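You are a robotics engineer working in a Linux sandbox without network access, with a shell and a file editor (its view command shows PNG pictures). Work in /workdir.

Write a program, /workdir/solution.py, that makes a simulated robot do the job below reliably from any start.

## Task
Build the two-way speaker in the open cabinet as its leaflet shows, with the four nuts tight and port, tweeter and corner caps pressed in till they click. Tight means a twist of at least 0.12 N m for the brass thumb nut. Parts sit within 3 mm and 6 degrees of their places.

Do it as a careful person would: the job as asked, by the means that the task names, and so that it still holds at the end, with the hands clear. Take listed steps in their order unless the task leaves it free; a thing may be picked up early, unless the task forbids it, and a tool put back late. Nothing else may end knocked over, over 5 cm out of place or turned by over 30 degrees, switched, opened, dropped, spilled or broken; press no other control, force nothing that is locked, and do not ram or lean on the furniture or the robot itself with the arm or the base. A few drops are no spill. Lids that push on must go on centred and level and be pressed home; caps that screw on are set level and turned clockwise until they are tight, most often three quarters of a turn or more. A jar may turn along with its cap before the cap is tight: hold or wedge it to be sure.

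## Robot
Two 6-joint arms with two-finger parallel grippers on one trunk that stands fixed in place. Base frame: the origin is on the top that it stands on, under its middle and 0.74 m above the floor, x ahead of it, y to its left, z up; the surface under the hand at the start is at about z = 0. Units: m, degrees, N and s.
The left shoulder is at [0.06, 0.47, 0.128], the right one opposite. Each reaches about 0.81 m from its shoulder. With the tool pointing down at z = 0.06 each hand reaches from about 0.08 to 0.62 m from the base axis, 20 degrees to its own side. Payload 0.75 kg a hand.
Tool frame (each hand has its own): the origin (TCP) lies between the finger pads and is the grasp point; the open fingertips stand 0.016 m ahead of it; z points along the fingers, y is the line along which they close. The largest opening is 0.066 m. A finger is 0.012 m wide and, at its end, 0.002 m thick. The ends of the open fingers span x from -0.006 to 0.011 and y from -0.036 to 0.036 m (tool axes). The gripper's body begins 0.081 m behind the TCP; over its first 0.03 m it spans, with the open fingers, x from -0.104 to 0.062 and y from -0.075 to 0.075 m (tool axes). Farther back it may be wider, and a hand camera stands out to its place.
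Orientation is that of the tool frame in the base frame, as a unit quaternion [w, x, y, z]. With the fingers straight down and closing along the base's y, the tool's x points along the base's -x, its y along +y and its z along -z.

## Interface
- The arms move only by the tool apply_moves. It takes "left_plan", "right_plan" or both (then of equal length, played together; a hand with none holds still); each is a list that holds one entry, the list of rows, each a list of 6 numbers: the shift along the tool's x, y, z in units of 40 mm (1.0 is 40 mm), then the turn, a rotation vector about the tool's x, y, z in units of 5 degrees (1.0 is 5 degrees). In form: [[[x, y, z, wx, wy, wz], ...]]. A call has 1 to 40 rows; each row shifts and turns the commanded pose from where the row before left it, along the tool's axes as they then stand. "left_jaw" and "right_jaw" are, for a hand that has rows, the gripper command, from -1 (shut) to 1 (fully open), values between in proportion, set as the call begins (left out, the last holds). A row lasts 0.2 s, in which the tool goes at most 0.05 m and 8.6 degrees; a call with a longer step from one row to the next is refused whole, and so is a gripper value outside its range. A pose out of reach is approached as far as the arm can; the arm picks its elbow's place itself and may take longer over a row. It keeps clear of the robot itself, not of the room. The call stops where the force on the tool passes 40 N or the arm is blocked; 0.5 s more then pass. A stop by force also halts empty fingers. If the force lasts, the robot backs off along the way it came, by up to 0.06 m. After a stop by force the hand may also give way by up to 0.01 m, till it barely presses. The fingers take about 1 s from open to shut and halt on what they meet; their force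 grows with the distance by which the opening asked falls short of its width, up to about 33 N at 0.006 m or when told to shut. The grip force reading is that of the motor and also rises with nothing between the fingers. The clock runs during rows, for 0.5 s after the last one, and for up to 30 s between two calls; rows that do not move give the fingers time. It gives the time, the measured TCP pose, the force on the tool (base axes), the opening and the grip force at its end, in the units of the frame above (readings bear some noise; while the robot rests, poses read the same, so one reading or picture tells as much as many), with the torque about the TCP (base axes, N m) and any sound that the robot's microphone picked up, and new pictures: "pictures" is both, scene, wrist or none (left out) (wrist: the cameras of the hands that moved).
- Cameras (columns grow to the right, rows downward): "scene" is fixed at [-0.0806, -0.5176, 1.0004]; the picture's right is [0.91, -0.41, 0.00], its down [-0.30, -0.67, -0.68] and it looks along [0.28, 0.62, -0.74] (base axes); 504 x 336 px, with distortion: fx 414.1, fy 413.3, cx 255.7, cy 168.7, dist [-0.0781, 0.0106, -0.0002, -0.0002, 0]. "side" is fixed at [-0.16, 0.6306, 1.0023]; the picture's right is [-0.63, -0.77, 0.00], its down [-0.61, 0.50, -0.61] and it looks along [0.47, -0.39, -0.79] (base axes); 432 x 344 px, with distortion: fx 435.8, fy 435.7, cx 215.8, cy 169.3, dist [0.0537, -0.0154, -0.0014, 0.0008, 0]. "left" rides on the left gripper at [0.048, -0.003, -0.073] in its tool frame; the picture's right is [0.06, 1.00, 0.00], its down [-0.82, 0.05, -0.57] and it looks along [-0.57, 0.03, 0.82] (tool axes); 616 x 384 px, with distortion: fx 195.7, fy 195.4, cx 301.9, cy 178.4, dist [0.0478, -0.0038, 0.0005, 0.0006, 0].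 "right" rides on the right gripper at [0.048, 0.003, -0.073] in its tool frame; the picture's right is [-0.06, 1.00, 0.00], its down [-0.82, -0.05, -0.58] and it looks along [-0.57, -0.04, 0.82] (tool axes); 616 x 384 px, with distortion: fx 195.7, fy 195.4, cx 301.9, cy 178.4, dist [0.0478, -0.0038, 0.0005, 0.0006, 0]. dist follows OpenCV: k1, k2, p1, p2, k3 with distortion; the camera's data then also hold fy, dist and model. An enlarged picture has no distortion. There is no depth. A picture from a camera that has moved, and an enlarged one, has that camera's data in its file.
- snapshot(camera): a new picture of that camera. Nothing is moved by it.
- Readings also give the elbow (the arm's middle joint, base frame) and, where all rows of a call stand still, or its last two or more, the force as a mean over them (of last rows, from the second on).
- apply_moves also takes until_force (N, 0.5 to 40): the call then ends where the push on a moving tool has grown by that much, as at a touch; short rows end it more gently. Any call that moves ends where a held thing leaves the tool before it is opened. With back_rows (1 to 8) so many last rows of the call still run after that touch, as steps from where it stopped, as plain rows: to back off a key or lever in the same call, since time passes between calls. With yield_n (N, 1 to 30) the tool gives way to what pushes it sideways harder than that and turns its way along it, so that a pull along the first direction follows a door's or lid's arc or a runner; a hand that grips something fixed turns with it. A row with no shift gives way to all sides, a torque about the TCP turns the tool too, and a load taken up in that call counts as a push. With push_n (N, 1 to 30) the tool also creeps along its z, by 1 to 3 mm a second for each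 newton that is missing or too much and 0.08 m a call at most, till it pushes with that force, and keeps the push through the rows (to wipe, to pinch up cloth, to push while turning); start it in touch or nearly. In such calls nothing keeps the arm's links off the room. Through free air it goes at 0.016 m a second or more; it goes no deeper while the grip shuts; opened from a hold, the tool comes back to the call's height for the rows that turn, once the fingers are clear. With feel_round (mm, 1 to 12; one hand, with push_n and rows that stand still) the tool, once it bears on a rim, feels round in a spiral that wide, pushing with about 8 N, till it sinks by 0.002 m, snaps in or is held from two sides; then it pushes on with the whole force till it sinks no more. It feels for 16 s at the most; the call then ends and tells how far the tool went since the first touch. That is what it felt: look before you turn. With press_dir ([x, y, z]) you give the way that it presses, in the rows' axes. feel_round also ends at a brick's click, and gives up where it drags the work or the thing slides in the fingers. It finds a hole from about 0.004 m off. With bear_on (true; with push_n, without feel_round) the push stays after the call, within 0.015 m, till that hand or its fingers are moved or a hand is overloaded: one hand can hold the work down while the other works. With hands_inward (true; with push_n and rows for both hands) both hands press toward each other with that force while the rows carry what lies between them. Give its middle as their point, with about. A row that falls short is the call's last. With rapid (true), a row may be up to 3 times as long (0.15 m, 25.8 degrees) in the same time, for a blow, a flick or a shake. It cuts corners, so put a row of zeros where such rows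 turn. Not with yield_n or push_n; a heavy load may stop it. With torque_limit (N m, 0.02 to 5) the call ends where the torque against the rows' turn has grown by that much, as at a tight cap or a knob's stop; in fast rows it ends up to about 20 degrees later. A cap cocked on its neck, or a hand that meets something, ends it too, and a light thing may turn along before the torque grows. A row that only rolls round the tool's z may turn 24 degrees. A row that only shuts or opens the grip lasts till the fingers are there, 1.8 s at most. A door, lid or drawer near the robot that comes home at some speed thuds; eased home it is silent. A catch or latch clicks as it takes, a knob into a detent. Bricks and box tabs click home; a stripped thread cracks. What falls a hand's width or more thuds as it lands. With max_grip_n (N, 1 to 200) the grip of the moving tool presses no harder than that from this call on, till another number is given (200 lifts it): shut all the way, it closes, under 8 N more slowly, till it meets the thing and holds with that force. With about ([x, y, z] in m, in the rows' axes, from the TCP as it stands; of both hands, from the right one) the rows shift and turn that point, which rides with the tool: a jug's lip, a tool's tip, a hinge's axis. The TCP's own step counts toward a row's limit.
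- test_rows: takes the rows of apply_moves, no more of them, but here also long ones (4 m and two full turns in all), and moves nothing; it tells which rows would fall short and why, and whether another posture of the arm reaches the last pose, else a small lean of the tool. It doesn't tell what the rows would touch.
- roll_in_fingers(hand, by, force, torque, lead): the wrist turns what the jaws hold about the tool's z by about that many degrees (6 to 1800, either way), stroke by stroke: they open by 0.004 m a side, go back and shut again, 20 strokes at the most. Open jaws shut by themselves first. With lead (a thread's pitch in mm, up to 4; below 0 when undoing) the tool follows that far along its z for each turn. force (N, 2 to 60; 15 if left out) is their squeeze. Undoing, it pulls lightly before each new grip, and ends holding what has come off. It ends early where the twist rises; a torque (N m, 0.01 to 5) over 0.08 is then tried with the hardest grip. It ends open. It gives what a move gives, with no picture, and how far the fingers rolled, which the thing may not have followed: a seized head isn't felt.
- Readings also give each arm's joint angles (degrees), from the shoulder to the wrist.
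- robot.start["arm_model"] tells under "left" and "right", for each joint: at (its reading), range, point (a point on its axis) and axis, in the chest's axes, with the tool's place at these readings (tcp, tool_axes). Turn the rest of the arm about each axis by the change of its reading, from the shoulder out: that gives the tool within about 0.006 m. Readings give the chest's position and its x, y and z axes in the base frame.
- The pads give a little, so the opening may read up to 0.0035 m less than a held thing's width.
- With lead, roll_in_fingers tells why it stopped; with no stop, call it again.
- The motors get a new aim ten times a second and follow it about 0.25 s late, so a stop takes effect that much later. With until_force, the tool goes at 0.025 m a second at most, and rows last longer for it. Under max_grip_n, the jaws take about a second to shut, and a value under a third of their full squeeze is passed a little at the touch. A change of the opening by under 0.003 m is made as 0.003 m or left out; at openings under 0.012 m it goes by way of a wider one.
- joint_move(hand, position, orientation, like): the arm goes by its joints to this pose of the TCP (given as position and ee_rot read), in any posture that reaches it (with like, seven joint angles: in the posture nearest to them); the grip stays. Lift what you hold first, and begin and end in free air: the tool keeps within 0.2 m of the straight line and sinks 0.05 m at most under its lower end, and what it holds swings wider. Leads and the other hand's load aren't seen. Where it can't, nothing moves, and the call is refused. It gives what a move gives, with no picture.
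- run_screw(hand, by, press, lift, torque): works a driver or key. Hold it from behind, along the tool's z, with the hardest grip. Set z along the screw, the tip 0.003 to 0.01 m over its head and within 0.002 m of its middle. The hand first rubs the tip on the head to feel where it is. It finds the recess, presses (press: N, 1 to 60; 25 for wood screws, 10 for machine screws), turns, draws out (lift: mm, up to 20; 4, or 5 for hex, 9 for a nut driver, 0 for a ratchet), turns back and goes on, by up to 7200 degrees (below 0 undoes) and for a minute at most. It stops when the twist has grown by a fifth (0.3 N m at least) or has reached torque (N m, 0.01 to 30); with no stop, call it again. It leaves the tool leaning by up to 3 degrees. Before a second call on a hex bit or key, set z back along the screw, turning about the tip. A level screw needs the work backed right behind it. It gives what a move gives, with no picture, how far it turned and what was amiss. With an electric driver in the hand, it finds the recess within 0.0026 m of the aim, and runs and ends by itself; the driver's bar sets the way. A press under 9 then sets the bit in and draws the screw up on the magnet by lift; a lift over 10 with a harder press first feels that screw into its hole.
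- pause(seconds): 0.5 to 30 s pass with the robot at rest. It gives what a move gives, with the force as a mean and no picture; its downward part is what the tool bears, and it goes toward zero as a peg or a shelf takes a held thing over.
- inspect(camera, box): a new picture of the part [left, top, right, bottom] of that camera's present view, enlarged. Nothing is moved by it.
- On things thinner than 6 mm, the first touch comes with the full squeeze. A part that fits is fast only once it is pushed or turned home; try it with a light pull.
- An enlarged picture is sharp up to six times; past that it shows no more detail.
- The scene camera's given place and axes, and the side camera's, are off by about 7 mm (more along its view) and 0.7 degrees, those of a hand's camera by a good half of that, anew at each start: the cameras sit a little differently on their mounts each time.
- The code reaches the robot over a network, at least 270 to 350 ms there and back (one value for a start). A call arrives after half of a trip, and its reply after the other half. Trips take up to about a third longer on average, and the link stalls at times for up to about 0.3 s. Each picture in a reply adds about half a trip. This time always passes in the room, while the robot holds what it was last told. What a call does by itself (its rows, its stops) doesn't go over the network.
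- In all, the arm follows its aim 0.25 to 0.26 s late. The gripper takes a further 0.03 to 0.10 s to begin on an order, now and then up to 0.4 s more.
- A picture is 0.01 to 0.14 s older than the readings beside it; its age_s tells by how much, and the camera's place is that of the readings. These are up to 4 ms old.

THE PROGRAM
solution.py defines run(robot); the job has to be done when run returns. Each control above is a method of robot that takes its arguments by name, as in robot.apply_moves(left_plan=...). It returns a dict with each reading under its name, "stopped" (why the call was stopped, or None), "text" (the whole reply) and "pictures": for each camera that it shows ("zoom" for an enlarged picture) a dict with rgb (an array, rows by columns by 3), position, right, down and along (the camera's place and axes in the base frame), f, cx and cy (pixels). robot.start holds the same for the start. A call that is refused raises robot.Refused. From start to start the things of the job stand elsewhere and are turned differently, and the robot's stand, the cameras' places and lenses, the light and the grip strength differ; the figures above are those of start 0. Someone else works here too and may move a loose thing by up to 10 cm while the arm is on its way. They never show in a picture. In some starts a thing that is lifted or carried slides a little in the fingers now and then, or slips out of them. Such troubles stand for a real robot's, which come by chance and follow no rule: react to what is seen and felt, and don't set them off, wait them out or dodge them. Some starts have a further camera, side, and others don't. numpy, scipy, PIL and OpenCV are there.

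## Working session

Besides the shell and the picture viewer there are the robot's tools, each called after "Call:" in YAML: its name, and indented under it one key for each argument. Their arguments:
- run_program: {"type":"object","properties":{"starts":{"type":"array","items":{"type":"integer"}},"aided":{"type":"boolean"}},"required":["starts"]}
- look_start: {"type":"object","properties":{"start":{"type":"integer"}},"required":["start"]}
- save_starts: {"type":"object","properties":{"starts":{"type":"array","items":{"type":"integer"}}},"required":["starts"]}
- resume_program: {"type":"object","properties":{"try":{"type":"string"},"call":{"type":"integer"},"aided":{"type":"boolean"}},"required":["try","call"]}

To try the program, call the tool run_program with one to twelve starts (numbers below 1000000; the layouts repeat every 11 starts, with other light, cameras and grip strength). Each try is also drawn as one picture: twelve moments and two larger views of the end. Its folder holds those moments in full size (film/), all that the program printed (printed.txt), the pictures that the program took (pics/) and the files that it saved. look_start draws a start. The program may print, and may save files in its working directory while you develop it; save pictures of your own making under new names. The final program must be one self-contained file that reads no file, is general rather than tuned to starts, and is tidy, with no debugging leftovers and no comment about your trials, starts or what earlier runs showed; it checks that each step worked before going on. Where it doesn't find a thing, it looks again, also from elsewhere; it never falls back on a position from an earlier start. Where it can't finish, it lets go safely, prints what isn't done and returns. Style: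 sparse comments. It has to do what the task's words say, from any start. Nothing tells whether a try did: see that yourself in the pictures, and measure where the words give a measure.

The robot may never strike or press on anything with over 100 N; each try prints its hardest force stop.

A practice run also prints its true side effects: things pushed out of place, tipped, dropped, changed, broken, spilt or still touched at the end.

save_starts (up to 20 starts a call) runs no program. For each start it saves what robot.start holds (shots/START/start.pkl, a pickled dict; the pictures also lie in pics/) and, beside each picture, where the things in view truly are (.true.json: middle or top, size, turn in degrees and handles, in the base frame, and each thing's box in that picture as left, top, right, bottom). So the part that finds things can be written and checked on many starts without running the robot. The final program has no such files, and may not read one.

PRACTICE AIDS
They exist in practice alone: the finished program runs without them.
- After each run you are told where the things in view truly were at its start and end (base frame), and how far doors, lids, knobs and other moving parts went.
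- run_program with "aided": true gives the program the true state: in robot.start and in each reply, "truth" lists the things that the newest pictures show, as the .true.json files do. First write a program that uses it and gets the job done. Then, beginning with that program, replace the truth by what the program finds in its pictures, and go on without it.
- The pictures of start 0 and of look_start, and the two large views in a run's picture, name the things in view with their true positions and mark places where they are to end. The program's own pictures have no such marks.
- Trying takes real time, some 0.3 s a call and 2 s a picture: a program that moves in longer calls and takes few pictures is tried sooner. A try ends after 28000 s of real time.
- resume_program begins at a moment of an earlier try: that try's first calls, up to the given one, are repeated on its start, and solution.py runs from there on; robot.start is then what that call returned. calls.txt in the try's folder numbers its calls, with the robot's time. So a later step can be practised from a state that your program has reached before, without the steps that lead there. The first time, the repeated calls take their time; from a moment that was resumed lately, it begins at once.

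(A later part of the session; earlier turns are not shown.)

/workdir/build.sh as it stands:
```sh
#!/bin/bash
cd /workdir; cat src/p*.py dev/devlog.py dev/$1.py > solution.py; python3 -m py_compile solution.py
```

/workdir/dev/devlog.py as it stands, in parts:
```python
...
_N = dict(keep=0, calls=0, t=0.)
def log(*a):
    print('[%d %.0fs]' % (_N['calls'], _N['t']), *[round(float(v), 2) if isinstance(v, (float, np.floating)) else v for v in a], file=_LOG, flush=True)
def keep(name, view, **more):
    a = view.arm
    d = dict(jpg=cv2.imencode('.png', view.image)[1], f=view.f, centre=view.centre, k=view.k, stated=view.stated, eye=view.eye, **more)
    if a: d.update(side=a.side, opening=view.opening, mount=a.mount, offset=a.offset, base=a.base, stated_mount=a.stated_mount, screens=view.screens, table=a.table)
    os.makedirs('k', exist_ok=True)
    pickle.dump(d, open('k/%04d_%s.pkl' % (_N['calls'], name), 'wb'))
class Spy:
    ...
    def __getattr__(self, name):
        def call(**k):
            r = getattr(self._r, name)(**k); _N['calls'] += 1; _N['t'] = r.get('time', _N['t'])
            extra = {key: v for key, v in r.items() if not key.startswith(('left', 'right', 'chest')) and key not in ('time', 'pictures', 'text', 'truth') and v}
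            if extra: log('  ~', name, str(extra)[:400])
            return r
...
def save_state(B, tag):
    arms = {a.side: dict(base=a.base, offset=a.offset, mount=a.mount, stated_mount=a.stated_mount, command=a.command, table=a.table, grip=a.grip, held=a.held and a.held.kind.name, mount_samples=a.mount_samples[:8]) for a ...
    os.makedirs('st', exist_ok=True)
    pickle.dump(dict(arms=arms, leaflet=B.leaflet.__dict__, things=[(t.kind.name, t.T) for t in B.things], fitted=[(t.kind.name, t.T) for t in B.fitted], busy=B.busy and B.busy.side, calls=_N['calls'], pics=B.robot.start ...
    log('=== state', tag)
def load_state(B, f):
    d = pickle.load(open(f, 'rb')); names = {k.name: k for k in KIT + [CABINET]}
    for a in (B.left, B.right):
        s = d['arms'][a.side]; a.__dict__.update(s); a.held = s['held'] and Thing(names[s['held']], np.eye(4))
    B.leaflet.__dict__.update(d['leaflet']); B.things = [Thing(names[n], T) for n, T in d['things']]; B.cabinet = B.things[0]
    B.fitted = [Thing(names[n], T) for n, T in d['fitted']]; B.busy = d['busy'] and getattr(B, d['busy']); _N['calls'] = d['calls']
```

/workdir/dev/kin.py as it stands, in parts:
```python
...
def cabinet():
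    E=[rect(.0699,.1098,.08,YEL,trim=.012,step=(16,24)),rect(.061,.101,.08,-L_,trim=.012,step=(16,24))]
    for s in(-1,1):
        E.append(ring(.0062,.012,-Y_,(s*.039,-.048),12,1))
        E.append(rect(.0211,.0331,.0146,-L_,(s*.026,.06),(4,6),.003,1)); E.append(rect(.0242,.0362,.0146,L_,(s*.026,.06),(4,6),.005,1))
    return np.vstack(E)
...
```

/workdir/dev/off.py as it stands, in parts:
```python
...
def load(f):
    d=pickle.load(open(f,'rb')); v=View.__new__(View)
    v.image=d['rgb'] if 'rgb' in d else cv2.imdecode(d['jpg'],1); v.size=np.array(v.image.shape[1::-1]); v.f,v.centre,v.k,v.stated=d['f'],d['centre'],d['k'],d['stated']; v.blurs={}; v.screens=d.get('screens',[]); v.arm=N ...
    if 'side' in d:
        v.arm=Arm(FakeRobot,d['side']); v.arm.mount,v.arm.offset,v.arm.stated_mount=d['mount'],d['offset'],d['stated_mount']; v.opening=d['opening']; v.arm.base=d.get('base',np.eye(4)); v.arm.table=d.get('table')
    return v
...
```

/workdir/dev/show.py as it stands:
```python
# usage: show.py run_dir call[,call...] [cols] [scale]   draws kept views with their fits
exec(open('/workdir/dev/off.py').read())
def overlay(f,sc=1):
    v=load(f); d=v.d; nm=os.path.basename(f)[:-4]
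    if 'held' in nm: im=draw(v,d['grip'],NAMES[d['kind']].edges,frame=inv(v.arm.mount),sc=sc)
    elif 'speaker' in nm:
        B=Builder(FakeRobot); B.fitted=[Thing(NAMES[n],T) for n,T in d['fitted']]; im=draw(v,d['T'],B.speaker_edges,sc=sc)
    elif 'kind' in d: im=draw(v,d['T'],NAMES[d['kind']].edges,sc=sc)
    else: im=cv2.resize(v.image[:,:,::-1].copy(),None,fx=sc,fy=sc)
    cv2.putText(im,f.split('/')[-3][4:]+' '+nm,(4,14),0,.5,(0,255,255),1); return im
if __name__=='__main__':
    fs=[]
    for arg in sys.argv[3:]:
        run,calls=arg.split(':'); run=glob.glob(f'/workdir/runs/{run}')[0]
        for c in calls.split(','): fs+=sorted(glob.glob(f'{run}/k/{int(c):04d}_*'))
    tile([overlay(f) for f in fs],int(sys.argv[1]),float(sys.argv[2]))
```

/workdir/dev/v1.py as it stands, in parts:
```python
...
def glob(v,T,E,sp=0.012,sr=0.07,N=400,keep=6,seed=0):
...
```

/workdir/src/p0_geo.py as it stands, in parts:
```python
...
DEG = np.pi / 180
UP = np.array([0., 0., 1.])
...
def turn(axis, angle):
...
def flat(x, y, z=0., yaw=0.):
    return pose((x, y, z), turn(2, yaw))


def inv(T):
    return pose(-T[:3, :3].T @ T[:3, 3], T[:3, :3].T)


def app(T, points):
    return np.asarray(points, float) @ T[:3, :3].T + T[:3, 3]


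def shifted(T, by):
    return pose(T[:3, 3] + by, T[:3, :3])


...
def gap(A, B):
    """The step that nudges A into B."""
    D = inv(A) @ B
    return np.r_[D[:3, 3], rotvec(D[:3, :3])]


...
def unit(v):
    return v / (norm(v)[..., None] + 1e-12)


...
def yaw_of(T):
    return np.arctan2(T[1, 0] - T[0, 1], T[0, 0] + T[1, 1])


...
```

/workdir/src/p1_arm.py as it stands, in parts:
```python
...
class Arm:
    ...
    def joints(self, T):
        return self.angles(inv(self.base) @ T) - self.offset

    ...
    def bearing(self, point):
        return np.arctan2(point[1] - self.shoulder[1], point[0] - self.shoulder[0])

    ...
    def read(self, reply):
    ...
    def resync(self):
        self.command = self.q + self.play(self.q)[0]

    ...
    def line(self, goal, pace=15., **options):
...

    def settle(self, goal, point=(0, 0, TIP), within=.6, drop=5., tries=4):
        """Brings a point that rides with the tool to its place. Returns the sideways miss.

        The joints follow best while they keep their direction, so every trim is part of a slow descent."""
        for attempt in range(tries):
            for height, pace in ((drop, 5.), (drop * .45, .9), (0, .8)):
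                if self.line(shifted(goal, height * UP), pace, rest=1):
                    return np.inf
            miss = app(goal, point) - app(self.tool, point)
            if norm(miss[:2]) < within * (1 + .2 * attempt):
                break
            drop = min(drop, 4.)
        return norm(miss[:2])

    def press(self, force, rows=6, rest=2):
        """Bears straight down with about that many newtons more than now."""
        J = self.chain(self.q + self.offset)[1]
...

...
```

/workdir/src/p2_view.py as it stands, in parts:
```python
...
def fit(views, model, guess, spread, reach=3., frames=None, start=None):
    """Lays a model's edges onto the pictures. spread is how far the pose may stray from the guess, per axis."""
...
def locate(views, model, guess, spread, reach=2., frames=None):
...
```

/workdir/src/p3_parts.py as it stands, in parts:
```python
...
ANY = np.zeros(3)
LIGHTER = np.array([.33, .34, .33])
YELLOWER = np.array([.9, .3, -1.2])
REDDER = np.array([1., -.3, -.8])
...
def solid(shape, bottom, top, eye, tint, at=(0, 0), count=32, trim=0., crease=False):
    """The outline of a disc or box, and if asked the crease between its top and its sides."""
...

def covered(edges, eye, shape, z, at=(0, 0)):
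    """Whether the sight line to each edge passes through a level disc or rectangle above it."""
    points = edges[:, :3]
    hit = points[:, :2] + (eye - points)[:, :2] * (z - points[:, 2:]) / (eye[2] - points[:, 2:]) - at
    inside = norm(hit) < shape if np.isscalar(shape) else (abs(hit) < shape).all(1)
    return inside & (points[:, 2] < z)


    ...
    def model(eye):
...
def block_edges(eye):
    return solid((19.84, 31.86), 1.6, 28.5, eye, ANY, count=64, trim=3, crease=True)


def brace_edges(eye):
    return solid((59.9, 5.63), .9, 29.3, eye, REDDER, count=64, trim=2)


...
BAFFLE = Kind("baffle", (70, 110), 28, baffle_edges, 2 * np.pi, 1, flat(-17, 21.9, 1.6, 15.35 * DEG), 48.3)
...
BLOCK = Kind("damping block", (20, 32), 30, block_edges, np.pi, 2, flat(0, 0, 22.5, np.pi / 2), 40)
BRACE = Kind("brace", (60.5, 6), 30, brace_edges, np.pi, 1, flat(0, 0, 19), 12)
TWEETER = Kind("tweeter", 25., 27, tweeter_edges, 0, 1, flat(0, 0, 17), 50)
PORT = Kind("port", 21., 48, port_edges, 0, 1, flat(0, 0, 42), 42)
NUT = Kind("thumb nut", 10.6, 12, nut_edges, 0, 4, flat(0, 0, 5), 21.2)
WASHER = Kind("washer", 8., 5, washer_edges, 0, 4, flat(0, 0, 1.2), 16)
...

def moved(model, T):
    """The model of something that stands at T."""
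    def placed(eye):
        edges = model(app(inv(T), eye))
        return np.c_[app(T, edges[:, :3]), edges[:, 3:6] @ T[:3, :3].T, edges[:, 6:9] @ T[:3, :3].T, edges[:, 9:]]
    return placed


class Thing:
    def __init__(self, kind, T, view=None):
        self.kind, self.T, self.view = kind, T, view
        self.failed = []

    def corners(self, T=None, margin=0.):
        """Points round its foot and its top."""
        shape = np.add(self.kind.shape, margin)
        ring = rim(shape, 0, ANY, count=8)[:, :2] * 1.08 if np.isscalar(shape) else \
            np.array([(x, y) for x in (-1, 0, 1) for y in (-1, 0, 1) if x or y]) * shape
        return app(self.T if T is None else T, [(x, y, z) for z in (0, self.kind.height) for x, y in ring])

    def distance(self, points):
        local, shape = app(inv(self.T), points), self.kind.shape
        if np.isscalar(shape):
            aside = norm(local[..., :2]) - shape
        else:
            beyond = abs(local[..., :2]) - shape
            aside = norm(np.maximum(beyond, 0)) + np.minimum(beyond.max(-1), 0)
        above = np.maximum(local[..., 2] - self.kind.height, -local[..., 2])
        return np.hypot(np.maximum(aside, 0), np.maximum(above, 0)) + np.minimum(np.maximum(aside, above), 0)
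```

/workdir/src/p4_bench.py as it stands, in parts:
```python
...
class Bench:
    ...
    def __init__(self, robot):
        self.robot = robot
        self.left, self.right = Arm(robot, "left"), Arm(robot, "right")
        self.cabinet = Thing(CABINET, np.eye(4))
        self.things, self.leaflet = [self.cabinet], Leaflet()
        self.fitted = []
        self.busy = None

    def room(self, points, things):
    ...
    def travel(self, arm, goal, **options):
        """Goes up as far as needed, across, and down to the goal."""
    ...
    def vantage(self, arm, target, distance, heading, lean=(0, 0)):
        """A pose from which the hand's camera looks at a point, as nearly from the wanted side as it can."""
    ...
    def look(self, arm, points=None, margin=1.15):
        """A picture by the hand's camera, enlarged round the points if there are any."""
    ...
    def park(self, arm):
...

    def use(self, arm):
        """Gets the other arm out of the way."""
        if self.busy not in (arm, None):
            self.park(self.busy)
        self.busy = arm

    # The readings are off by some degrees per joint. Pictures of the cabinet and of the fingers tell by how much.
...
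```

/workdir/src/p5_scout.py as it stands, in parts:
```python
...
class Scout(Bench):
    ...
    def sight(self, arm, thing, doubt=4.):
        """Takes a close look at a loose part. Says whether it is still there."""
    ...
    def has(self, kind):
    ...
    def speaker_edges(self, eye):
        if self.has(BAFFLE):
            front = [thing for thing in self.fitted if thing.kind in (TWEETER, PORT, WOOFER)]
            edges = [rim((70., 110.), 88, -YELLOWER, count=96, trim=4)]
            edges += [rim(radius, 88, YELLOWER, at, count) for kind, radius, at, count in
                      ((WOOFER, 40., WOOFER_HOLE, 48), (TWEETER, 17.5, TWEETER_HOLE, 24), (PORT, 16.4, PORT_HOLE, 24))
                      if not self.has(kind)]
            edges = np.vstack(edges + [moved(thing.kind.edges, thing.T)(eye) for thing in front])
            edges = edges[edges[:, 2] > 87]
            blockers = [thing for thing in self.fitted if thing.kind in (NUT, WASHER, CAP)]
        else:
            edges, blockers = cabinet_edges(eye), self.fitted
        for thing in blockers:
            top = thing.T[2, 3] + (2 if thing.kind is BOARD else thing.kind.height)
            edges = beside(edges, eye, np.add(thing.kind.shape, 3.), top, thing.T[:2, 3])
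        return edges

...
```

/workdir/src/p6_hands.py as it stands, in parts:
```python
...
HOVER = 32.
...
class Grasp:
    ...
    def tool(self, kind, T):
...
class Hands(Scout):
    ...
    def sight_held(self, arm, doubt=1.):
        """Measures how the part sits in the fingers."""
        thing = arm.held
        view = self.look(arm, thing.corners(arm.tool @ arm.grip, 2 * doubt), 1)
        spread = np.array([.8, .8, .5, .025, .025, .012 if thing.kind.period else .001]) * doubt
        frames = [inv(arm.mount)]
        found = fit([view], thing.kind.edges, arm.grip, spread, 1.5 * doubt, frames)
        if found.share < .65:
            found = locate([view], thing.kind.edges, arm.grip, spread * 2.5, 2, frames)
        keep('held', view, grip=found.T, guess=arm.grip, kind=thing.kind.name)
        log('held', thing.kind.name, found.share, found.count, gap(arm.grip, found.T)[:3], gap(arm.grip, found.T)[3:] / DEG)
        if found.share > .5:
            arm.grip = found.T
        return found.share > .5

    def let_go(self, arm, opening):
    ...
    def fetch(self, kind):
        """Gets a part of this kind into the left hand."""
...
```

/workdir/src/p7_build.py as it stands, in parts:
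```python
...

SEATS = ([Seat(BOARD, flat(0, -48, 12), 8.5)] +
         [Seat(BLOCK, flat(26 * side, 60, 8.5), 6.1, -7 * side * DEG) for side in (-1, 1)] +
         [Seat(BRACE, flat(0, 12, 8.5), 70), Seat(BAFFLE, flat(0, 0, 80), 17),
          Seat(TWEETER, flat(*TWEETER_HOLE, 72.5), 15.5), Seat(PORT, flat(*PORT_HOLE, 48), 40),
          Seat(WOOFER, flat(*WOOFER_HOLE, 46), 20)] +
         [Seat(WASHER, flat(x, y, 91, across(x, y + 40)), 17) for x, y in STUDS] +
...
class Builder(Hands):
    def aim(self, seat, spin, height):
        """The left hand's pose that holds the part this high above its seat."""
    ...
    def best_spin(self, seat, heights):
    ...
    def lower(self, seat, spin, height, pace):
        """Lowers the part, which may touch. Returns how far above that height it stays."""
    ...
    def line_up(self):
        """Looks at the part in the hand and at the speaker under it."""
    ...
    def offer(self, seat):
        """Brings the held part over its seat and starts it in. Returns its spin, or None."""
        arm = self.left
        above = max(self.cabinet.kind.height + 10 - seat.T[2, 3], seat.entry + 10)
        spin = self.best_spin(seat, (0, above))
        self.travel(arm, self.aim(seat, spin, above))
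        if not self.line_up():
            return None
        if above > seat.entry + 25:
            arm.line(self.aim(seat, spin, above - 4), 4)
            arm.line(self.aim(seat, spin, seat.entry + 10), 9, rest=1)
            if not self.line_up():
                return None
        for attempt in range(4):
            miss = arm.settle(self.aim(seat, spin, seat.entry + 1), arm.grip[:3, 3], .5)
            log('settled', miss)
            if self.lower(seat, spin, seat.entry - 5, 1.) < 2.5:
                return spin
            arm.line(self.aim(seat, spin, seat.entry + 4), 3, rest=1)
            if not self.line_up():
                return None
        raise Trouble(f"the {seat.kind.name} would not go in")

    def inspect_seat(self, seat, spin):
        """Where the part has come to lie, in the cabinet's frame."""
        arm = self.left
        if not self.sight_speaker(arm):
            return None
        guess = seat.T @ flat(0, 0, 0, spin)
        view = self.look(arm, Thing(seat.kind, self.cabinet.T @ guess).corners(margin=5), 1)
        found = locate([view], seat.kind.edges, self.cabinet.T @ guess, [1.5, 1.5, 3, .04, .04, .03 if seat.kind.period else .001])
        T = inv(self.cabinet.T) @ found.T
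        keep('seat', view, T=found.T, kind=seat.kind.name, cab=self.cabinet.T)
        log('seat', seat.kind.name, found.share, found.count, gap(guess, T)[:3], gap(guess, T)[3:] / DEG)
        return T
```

View /tmp/m.png

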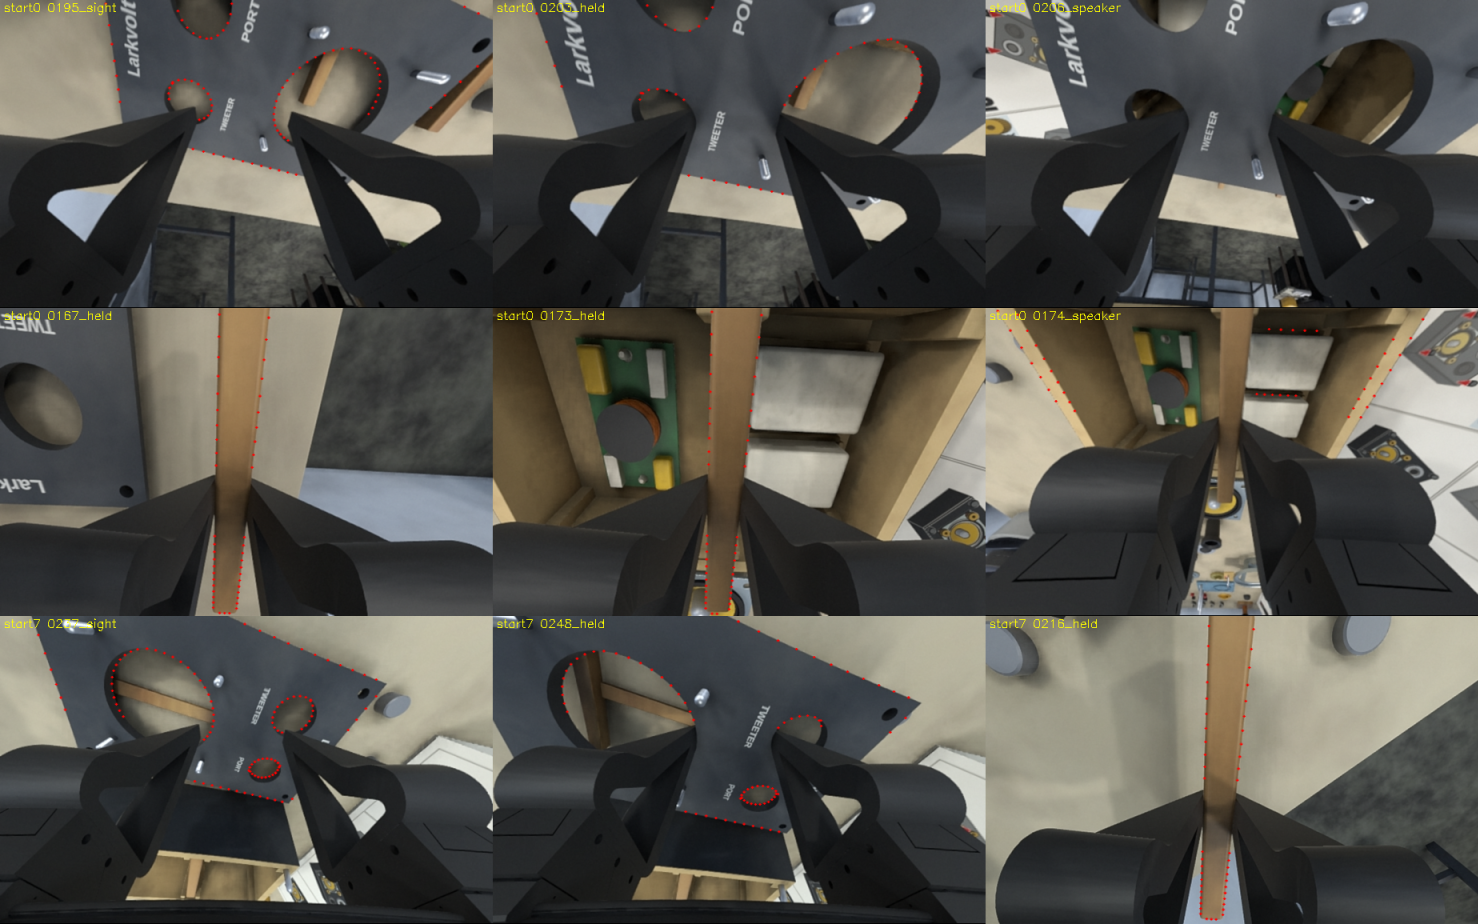

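```bash
cd /workdir && python3 - <<'E'
s=open('src/p3_parts.py').read()
s=s.replace('''def covered(edges''','''def rounded(shape, height, radius, eye, tint):
    """The outline of a box with rounded edges."""
    edges = solid(np.subtract(shape, radius), radius, height - radius, eye, tint, count=64, trim=1)
    inward = unit(np.cross(edges[:, 3:6], eye - edges[:, :3]))
    inward *= np.sign((inward * (UP * height / 2 - edges[:, :3])).sum(1))[:, None]
    edges[:, :3] -= radius * inward
    edges[:, 6:9] = inward
    return edges


def covered(edges''')
open('src/p3_parts.py','w').write(s)
E
cat > /tmp/a.py <<'E'
exec(open('/workdir/dev/off.py').read())
for name,kind,shape,tint in(('brace',BRACE,(60.5,6),REDDER),('damping block',BLOCK,(20,32),ANY)):
  H=[load(f) for f in sorted(glob.glob('/workdir/runs/014_*/k/*held.pkl'))]; H=[v for v in H if v.d['kind']==name]
  H=[v for k,v in enumerate(H) if k==0 or abs(v.d['guess']-H[k-1].d['grip']).max()>1e-6]
  S=[load(f) for f in sorted(glob.glob('/workdir/runs/014_*/k/*sight.pkl'))]; S=[v for v in S if v.d['kind']==name]
  for r in(.3,.8,1.2,1.6,2,3,4):
    m=lambda eye:rounded(shape,30,r,eye,tint)
    out=[]
    for v in H[:4]:
        f=fit([v],m,v.d['guess'],[2,2,3,.01,.01,.02],2,[inv(v.arm.mount)]); out.append(f'{f.share:.2f} {gap(v.d["guess"],f.T)[2]:.1f}')
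    for v in S[:4]:
        T=flat(*v.d['T'][:2,3],0,yaw_of(v.d['T'])); f=fit([v],m,T,[3,3,4,.002,.002,.05],2); out.append(f'| {f.share:.2f} {f.T[2,3]:.1f}')
    print(name,r,*out)
E
python3 /tmp/a.py
```

```text
brace 0.3 0.96 -1.5 1.00 -1.8 | 1.00 -2.6 | 1.00 -1.6
brace 0.8 0.96 -1.1 1.00 -1.4 | 1.00 -2.1 | 1.00 -1.1
brace 1.2 0.98 -0.7 1.00 -1.0 | 1.00 -1.8 | 1.00 -0.8
brace 1.6 1.00 -0.4 1.00 -0.7 | 1.00 -1.4 | 1.00 -0.6
brace 2 1.00 -0.0 1.00 -0.3 | 1.00 -1.0 | 1.00 -0.3
brace 3 1.00 4.0 1.00 3.2 | 1.00 -0.1 | 1.00 0.4
brace 4 1.00 4.6 1.00 3.8 | 1.00 6.4 | 1.00 1.0
damping block 0.3 0.81 -2.1 0.90 -1.2 0.92 -1.5 1.00 -2.2 | 0.88 -2.6 | 0.97 -2.1 | 0.97 -1.4 | 0.97 -1.5
damping block 0.8 0.87 -1.7 0.92 -0.8 0.92 -1.2 0.98 -1.8 | 0.89 -2.1 | 0.97 -1.6 | 0.97 -1.0 | 0.98 -1.0
damping block 1.2 0.87 -1.4 0.94 -0.5 0.90 -0.8 0.98 -1.4 | 0.91 -1.7 | 0.97 -1.3 | 0.97 -0.6 | 0.98 -0.7
damping block 1.6 0.84 -1.0 0.94 -0.1 0.90 -0.5 0.98 -1.1 | 0.89 -1.4 | 0.97 -0.9 | 0.97 -0.3 | 1.00 -0.3
damping block 2 0.82 -0.6 0.94 0.3 0.90 -0.2 0.98 -0.7 | 0.88 -1.0 | 0.97 -0.5 | 0.97 0.1 | 1.00 0.0
damping block 3 0.86 0.2 0.94 1.1 0.94 0.6 0.98 0.2 | 0.91 -0.1 | 1.00 0.4 | 0.97 1.0 | 1.00 0.9
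damping block 4 0.81 1.1 0.92 1.8 0.96 1.4 0.96 1.2 | 0.91 0.8 | 1.00 1.3 | 0.98 1.9 | 1.00 1.8
```

```bash
cd /workdir && python3 - <<'E'
def sub(f,*pairs):
    s=open(f).read()
    for a,b in pairs:
        assert a in s,(f,a); s=s.replace(a,b)
    open(f,'w').write(s)
open('dev/ed.py','w').write('''def sub(f,*pairs):
    f='/workdir/'+f; s=open(f).read()
    for a,b in pairs:
        assert s.count(a)>=1,(f,a); s=s.replace(a,b)
    open(f,'w').write(s)
def span(f,a,b,new):
    f='/workdir/'+f; s=open(f).read(); i=s.index(a); j=s.index(b,i+1) if b else len(s)
    open(f,'w').write(s[:i]+new+s[j:])
''')
sub('src/p3_parts.py',("solid((19.84, 31.86), 1.6, 28.5, eye, ANY, count=64, trim=3, crease=True)","rounded((20, 32), 30, 2.5, eye, .5 * LIGHTER - .6 * YELLOWER)"),
 ("solid((59.9, 5.63), .9, 29.3, eye, REDDER, count=64, trim=2)","rounded((60.5, 6), 30, 2.3, eye, REDDER)"),
 ("        self.failed = []","        self.height, self.failed = kind.height, []"),
 ("for z in (0, self.kind.height)","for z in (0, self.height)"),("local[..., 2] - self.kind.height","local[..., 2] - self.height"))
sub('src/p4_bench.py',('''        if self.busy not in (arm, None):
            self.park(self.busy)
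        self.busy = arm
''','''        self.park(self.right if arm is self.left else self.left)
'''),("        self.busy = None\n",""))
sub('src/p7_build.py',("flat(0, -48, 12), 8.5","flat(0, -48, 13.4), 7.1"),("flat(26 * side, 60, 8.5), 6.1","flat(26 * side, 60, 9), 5.6"),("flat(0, 12, 8.5), 70","flat(0, 12, 48), 30.5"),("self.cabinet.kind.height","self.cabinet.height"))
sub('dev/devlog.py',(" busy=B.busy and B.busy.side,",""),("B.busy = d['busy'] and getattr(B, d['busy']); ","B.cabinet.height = 108 if B.has(BAFFLE) else 97; "),
 ("and key not in ('time',","and not key.startswith('stopped in') and key not in ('time',"))
open('dev/devlog.py','a').write('''def resumed(robot, f):
    f = __import__('glob').glob('/workdir/runs/' + f)[0]
    start = dict(robot.pause(seconds=.5)); start['pictures'] = pickle.load(open(f, 'rb'))['pics']; robot.start = start
    B = Builder(robot); load_state(B, f); _N['calls'] += 1
    return B
def run(robot):
    try: main(Spy(robot))
    except Exception: log(traceback.format_exc()[-900:]); print('EXC')
''')
E
cat > dev/e9.py <<'E'
def main(robot):
    B=resumed(robot,'014_start0/st/0192*'); a=B.left
    B.fitted[-1].T[2,3]=48
    for seat in SEATS[4:12]:
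        B.fetch(seat.kind)
        if seat.kind is BAFFLE:
            spin=0; B.travel(a,B.aim(seat,0,29)); B.sight_held(a)
            r=B.right; tg=app(B.cabinet.T,(0,0,80)); b=r.bearing(tg)
            for ln in(1.,1.8):
                B.travel(r,B.vantage(r,tg,320,b,ln*turn(2,b)[:2,0])); keep('watch',B.look(r,B.cabinet.corners(margin=10),1),cab=B.cabinet.T,baffle=a.tool@a.grip)
            log(a.settle(B.aim(seat,0,18),a.grip[:3,3],.5)); B.lower(seat,0,12,1.)
        else: spin=B.offer(seat)
        h=seat.entry-5; end=2 if seat.kind is WASHER else -3
        while h>end:
            h=max(h-7,end)
            if B.lower(seat,spin,h,2.5)>2.5: break
        if seat.kind in(TWEETER,PORT):
            for k in range(5):
                a.press(5); log('press',(inv(B.cabinet.T)@a.tool@a.grip-seat.T)[:3,3],a.reply['left_ft_force'],a.opening)
                if 'click' in a.reply['text']: log(a.reply['text'][-300:]); break
            a.line(shifted(a.tool,UP*.3),free=False,rest=1)
        B.let_go(a,min(a.opening+8,66))
        a.line(shifted(a.tool,UP*HOVER),8,rest=1)
        B.fitted.append(Thing(seat.kind,seat.T@flat(0,0,0,spin))); B.cabinet.height=108
        T=B.inspect_seat(seat,spin); save_state(B,seat.kind.name.split()[-1])
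E
./build.sh e9
```

```text
(no output)
```

Call:
resume_program:
  try: "runs/014_start0"
  call: 192

```text
start 0: the program ran to its end; ended at 590 s after 123 calls; force stops 0; side effects: bx port is still touched; picture: runs/015_start0/film.png
truly, at the start (base frame, m): open speaker cabinet middle [0.378, 0.306, 0.049], turned -92.0 degrees; crossover board middle [0.084, 0.141, 0.013], turned 17.0 degrees; wooden brace middle [0.478, 0.625, 0.015], turned -180.0 degrees; damping block middle [0.257, 0.179, 0.015], turned 60.0 degrees; damping block middle [0.483, 0.115, 0.015], turned -120.0 degrees; speaker baffle middle [0.395, 0.513, 0.022], turned -92.0 degrees; square woofer middle [0.373, 0.147, 0.028], turned -95.0 degrees; orange washer middle [0.178, 0.181, 0.003], turned -175.0 degrees; orange washer middle [0.283, -0.08, 0.003], turned -157.0 degrees; orange washer middle [0.177, 0.016, 0.003], turned -62.0 degrees; orange washer middle [0.168, 0.132, 0.003], turned 95.0 degrees; port tube middle [0.363, 0.009, 0.024], turned 180.0 degrees; dome tweeter middle [0.344, -0.078, 0.014], turned 179.0 degrees; brass thumb nut middle [0.312, -0.002, 0.006], turned 174.0 degrees; grey corner cap middle [0.203, 0.334, 0.007], turned -37.0 degrees; brass thumb nut middle [0.226, 0.079, 0.006], turned -62.0 degrees
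truly, at the end (base frame, m): open speaker cabinet middle [0.377, 0.306, 0.049], turned -92.0 degrees; crossover board middle [0.329, 0.306, 0.026], turned 88.0 degrees; wooden brace middle [0.389, 0.305, 0.063], turned 88.0 degrees; damping block middle [0.437, 0.331, 0.024], turned -91.0 degrees; damping block middle [0.436, 0.279, 0.024], turned -92.0 degrees; speaker baffle middle [0.376, 0.305, 0.094], turned -91.0 degrees; square woofer middle [0.373, 0.147, 0.028], turned -95.0 degrees; orange washer middle [0.178, 0.181, 0.003], turned -175.0 degrees; orange washer middle [0.283, -0.08, 0.003], turned -157.0 degrees; orange washer middle [0.177, 0.016, 0.003], turned -62.0 degrees; orange washer middle [0.168, 0.132, 0.003], turned 95.0 degrees; port tube middle [0.438, 0.271, 0.125], turned 148.0 degrees; dome tweeter middle [0.439, 0.332, 0.089], turned -137.0 degrees; brass thumb nut middle [0.312, -0.002, 0.006], turned 174.0 degrees; grey corner cap middle [0.203, 0.334, 0.007], turned -37.0 degrees; brass thumb nut middle [0.226, 0.079, 0.006], turned -62.0 degrees
EXC
```

```bash
cd /workdir && cut -c1-200 runs/015_start0/log.txt; ls runs/015_start0/k | tr '\n' ' '
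```

```text
[196 380s] sight baffle 0.85 73 [-0.62  0.15 -0.05]
[203 392s] take baffle left spin 180.0 pitch 0.0 room 58.38 miss 0.26 high 0.7
[204 394s] shut 48.0 32.7
[207 396s] held baffle 0.92 47 [ 1.33  0.07 -0.54] [0.54 0.83 1.95]
[209 402s] held baffle 0.94 48 [ 0.01 -0.03 -0.05] [0.03 0.   0.03]
[225 430s] 1.65
[226 433s] lower 12 [-1.5   0.25 -0.94] [-1.5, 0.5, -0.4] 47.6
[227 434s] lower 5 [-0.61  0.8   0.95] [1.0, -1.4, 2.1] 47.6
[228 436s] lower -2 [-0.52  0.78  2.12] [-0.7, 1.9, 7.9] 47.6
[229 438s] lower -3 [-0.43  0.91  2.98] [0.4, 2.4, 11.0] 47.6
[232 442s] speaker 0.75 67 [0.53 0.38 0.74] [-0.18 -0.14  0.32]
[233 442s] seat baffle 0.82 66 [-0.3   0.18 -0.26] [-0.05 -0.14 -0.14]
[233 442s] === state baffle
[236 452s] sight tweeter 0.99 72 [0.65 1.06 0.08]
[246 468s] take tweeter right spin 45.0 pitch 0.0 room 33.87 miss 0.21 high 1.23
[247 470s] shut 48.4 33.0
[250 473s] held tweeter 0.99 66 [-0.03  0.05 -1.12] [-0.1  -0.09 -0.  ]
[252 478s] held tweeter 1.0 67 [ 0.04  0.01 -0.05] [ 0.05 -0.03 -0.  ]
[254 482s] set down tweeter [111.05  69.86  -0.73]
[259 496s] sight tweeter 0.99 73 [-1.23  0.16 -0.36]
[263 504s] take tweeter left spin 180.0 pitch 0.0 room 9.49 miss 0.13 high -0.14
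[264 505s] shut 48.4 33.4
[267 508s] held tweeter 1.0 68 [0.14 0.15 0.77] [ 0.02 -0.24 -0.  ]
[269 515s] held tweeter 0.96 65 [0.01 0.01 0.11] [ 0.01 -0.16 -0.  ]
[270 515s] speaker 0.86 67 [ 0.11  0.11 -0.19] [-0.14  0.24 -0.05]
[273 519s] held tweeter 0.93 63 [ 0.05 -0.05  0.  ] [-0.11 -0.06 -0.  ]
[274 519s] speaker 0.82 64 [ 0.12 -0.1  -0.1 ] [-0.1   0.12  0.04]
[286 539s] settled 0.39
[287 542s] lower 10.5 [-0.87  0.24  0.61] [1.1, -0.3, 2.9] 48.4
[288 543s] lower 3.5 [-0.89 -0.11  1.21] [1.5, 0.1, 2.4] 48.4
[289 545s] lower -3 [-0.59  0.99  4.66] [3.2, 0.1, 16.7] 48.4
[290 548s]   ~ apply_moves {'heard': 'snap'}
[290 548s] press [-0.37  0.32  0.61] [5.0, -1.1, 15.9] 48.4
[291 550s] press [-0.38  0.28  0.52] [5.5, -2.0, 21.9] 48.4
[292 552s] press [-0.41  0.35  0.26] [7.2, -1.3, 29.3] 48.4
[293 555s] press [-0.35  0.45  0.09] [8.5, -2.5, 31.9] 48.4
[294 557s] press [-0.6   0.52 -0.06] [5.6, -1.4, 34.4] 48.4
[298 562s] speaker 0.75 126 [-0.59 -3.94  0.5 ] [ 0.05 -0.06  0.02]
[299 562s] seat tweeter 0.91 67 [-0.15  0.2   0.82] [ 0.08 -0.45  0.  ]
[299 562s] === state tweeter
[301 568s] sight port 0.86 48 [ 0.43 -0.65  0.57]
[305 576s] take port left spin 300.0 pitch 0.0 room 33.15 miss 0.37 high -0.78
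[306 577s] shut 40.4 33.3
[309 580s] held port 0.9 47 [ 0.03  0.14 -0.21] [0.   0.21 0.  ]
[311 586s] held port 0.51 26 [-0.05  0.17  0.2 ] [ 0.35 -0.14  0.  ]
[312 586s] speaker 0.85 70 [-0.23  0.46 -0.4 ] [ 0.18 -0.01 -0.22]
[315 589s] held port 0.5 26 [-0.03 -0.03 -0.11] [-0.14  0.15  0.  ]
[315 589s] Traceback (most recent call last):
  File "solution.py", line 1534, in run
    try: main(Spy(robot))
         ~~~~^^^^^^^^^^^^
  File "solution.py", line 1547, in main
    else: spin=B.offer(seat)
               ~~~~~~~^^^^^^
  File "solution.py", line 1469, in offer
    if not self.line_up():
           ~~~~~~~~~~~~^^
  File "solution.py", line 1451, in line_up
    self.recover_slip(arm)
    ~~~~~~~~~~~~~~~~~^^^^^
  File "solution.py", line 1383, in recover_slip
    raise Trouble('slip')
<run_path>.Trouble: slip

0196_sight.pkl 0207_held.pkl 0209_held.pkl 0211_watch.pkl 0213_watch.pkl 0232_speaker.pkl 0233_seat.pkl 0236_sight.pkl 0250_held.pkl 0252_held.pkl 0259_sight.pkl 0267_held.pkl 0269_held.pkl 0270_speaker.pkl 0273_held.pkl 0274_speaker.pkl 0298_speaker.pkl 0299_seat.pkl 0301_sight.pkl 0309_held.pkl 0311_held.pkl 0312_speaker.pkl 0315_held.pkl 
```

```bash
cd /workdir && python3 dev/show.py 3 .8 015_start0:211,213,232,270,274,298,299,312,315
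```

```text
(no output)
```

View /tmp/m.png

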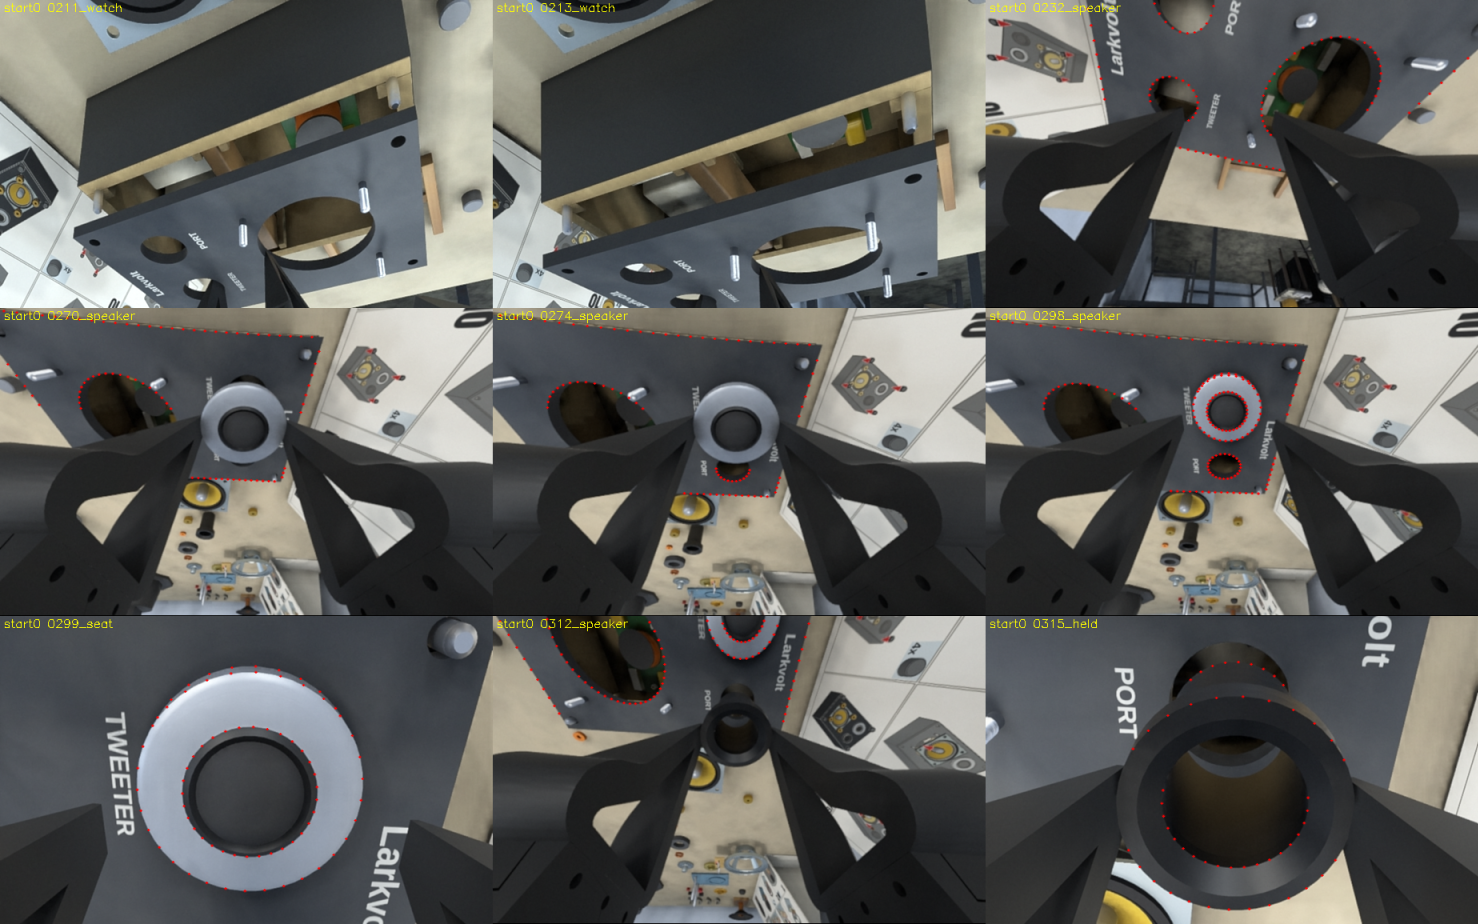

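```bash
cd /workdir && head -2 runs/015_start0/calls.txt; tail -1 runs/015_start0/calls.txt; python3 - <<'E'
exec(open('/workdir/dev/ed.py').read())
sub('src/p3_parts.py',('''def moved(model, T):''','''def plain(model):
    """The model for any background: its edges may change colour in any way."""
    return lambda eye: model(eye) * (np.arange(12) < 9)


def moved(model, T):'''))
sub('src/p6_hands.py',("fit([view], thing.kind.edges, arm.grip","fit([view], plain(thing.kind.edges), arm.grip"),("locate([view], thing.kind.edges, arm.grip","locate([view], plain(thing.kind.edges), arm.grip"))
sub('src/p7_build.py',("locate([view], seat.kind.edges,","locate([view], plain(seat.kind.edges),"),("arm.grip[:3, 3], .5)","arm.grip[:3, 3], .8, 5, 2)"))
sub('src/p5_scout.py',("moved(thing.kind.edges, thing.T)","moved(plain(thing.kind.edges), thing.T)"))
sub('src/p1_arm.py',("            miss = app(goal, point) - app(self.tool, point)\n","            miss = app(goal, point) - app(self.tool, point)\n            log('  settle', miss, (self.q - self.joints(goal)) / DEG, self.q / DEG)\n"))
E
cat > dev/e9.py <<'E'
def main(robot):
    B=resumed(robot,'015_start0/st/0299*'); a=B.left
    for seat in SEATS[6:13]:
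        B.fetch(seat.kind)
        if seat.kind is NUT:
            spin=B.best_spin(seat,(0,25)); B.travel(a,B.aim(seat,spin,23)); B.line_up(); a.settle(B.aim(seat,spin,13.5),a.grip[:3,3],.6); log('grip',a.grip[:3,3],spin)
            save_state(B,'nuthover')
            for h in(10,8,6,4,2):
                if B.lower(seat,spin,h,1.)>2.5: break
            save_state(B,'nutdown')
            for k in range(3):
                r=robot.roll_in_fingers(hand='left',by=360,force=15,lead=1.); a.read(r); a.resync(); log(r['text'][:400].replace('\n',' ')); log((inv(B.cabinet.T)@a.tool@a.grip-seat.T)[:3,3],a.q/DEG,a.opening)
                B.inspect_seat(seat,0)
            return
        spin=B.offer(seat)
        h=seat.entry-5; end=2 if seat.kind is WASHER else -3
        while h>end:
            h=max(h-9,end)
            if B.lower(seat,spin,h,2.5)>2.5: break
        if seat.kind in(TWEETER,PORT):
            for k in range(5):
                a.press(5); log('press',(inv(B.cabinet.T)@a.tool@a.grip-seat.T)[:3,3],a.reply['left_ft_force'],a.opening)
                if a.reply.get('heard'): break
            a.line(shifted(a.tool,UP*.3),free=False,rest=1)
        B.let_go(a,min(a.opening+8,66))
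        a.line(shifted(a.tool,UP*HOVER),8,rest=1)
        T=B.inspect_seat(seat,spin); B.fitted.append(Thing(seat.kind,T)); save_state(B,seat.kind.name.split()[-1])
E
./build.sh e9
```

```text
1 0.2 s snapshot
2 0.7 s snapshot
315 589.7 s inspect
```

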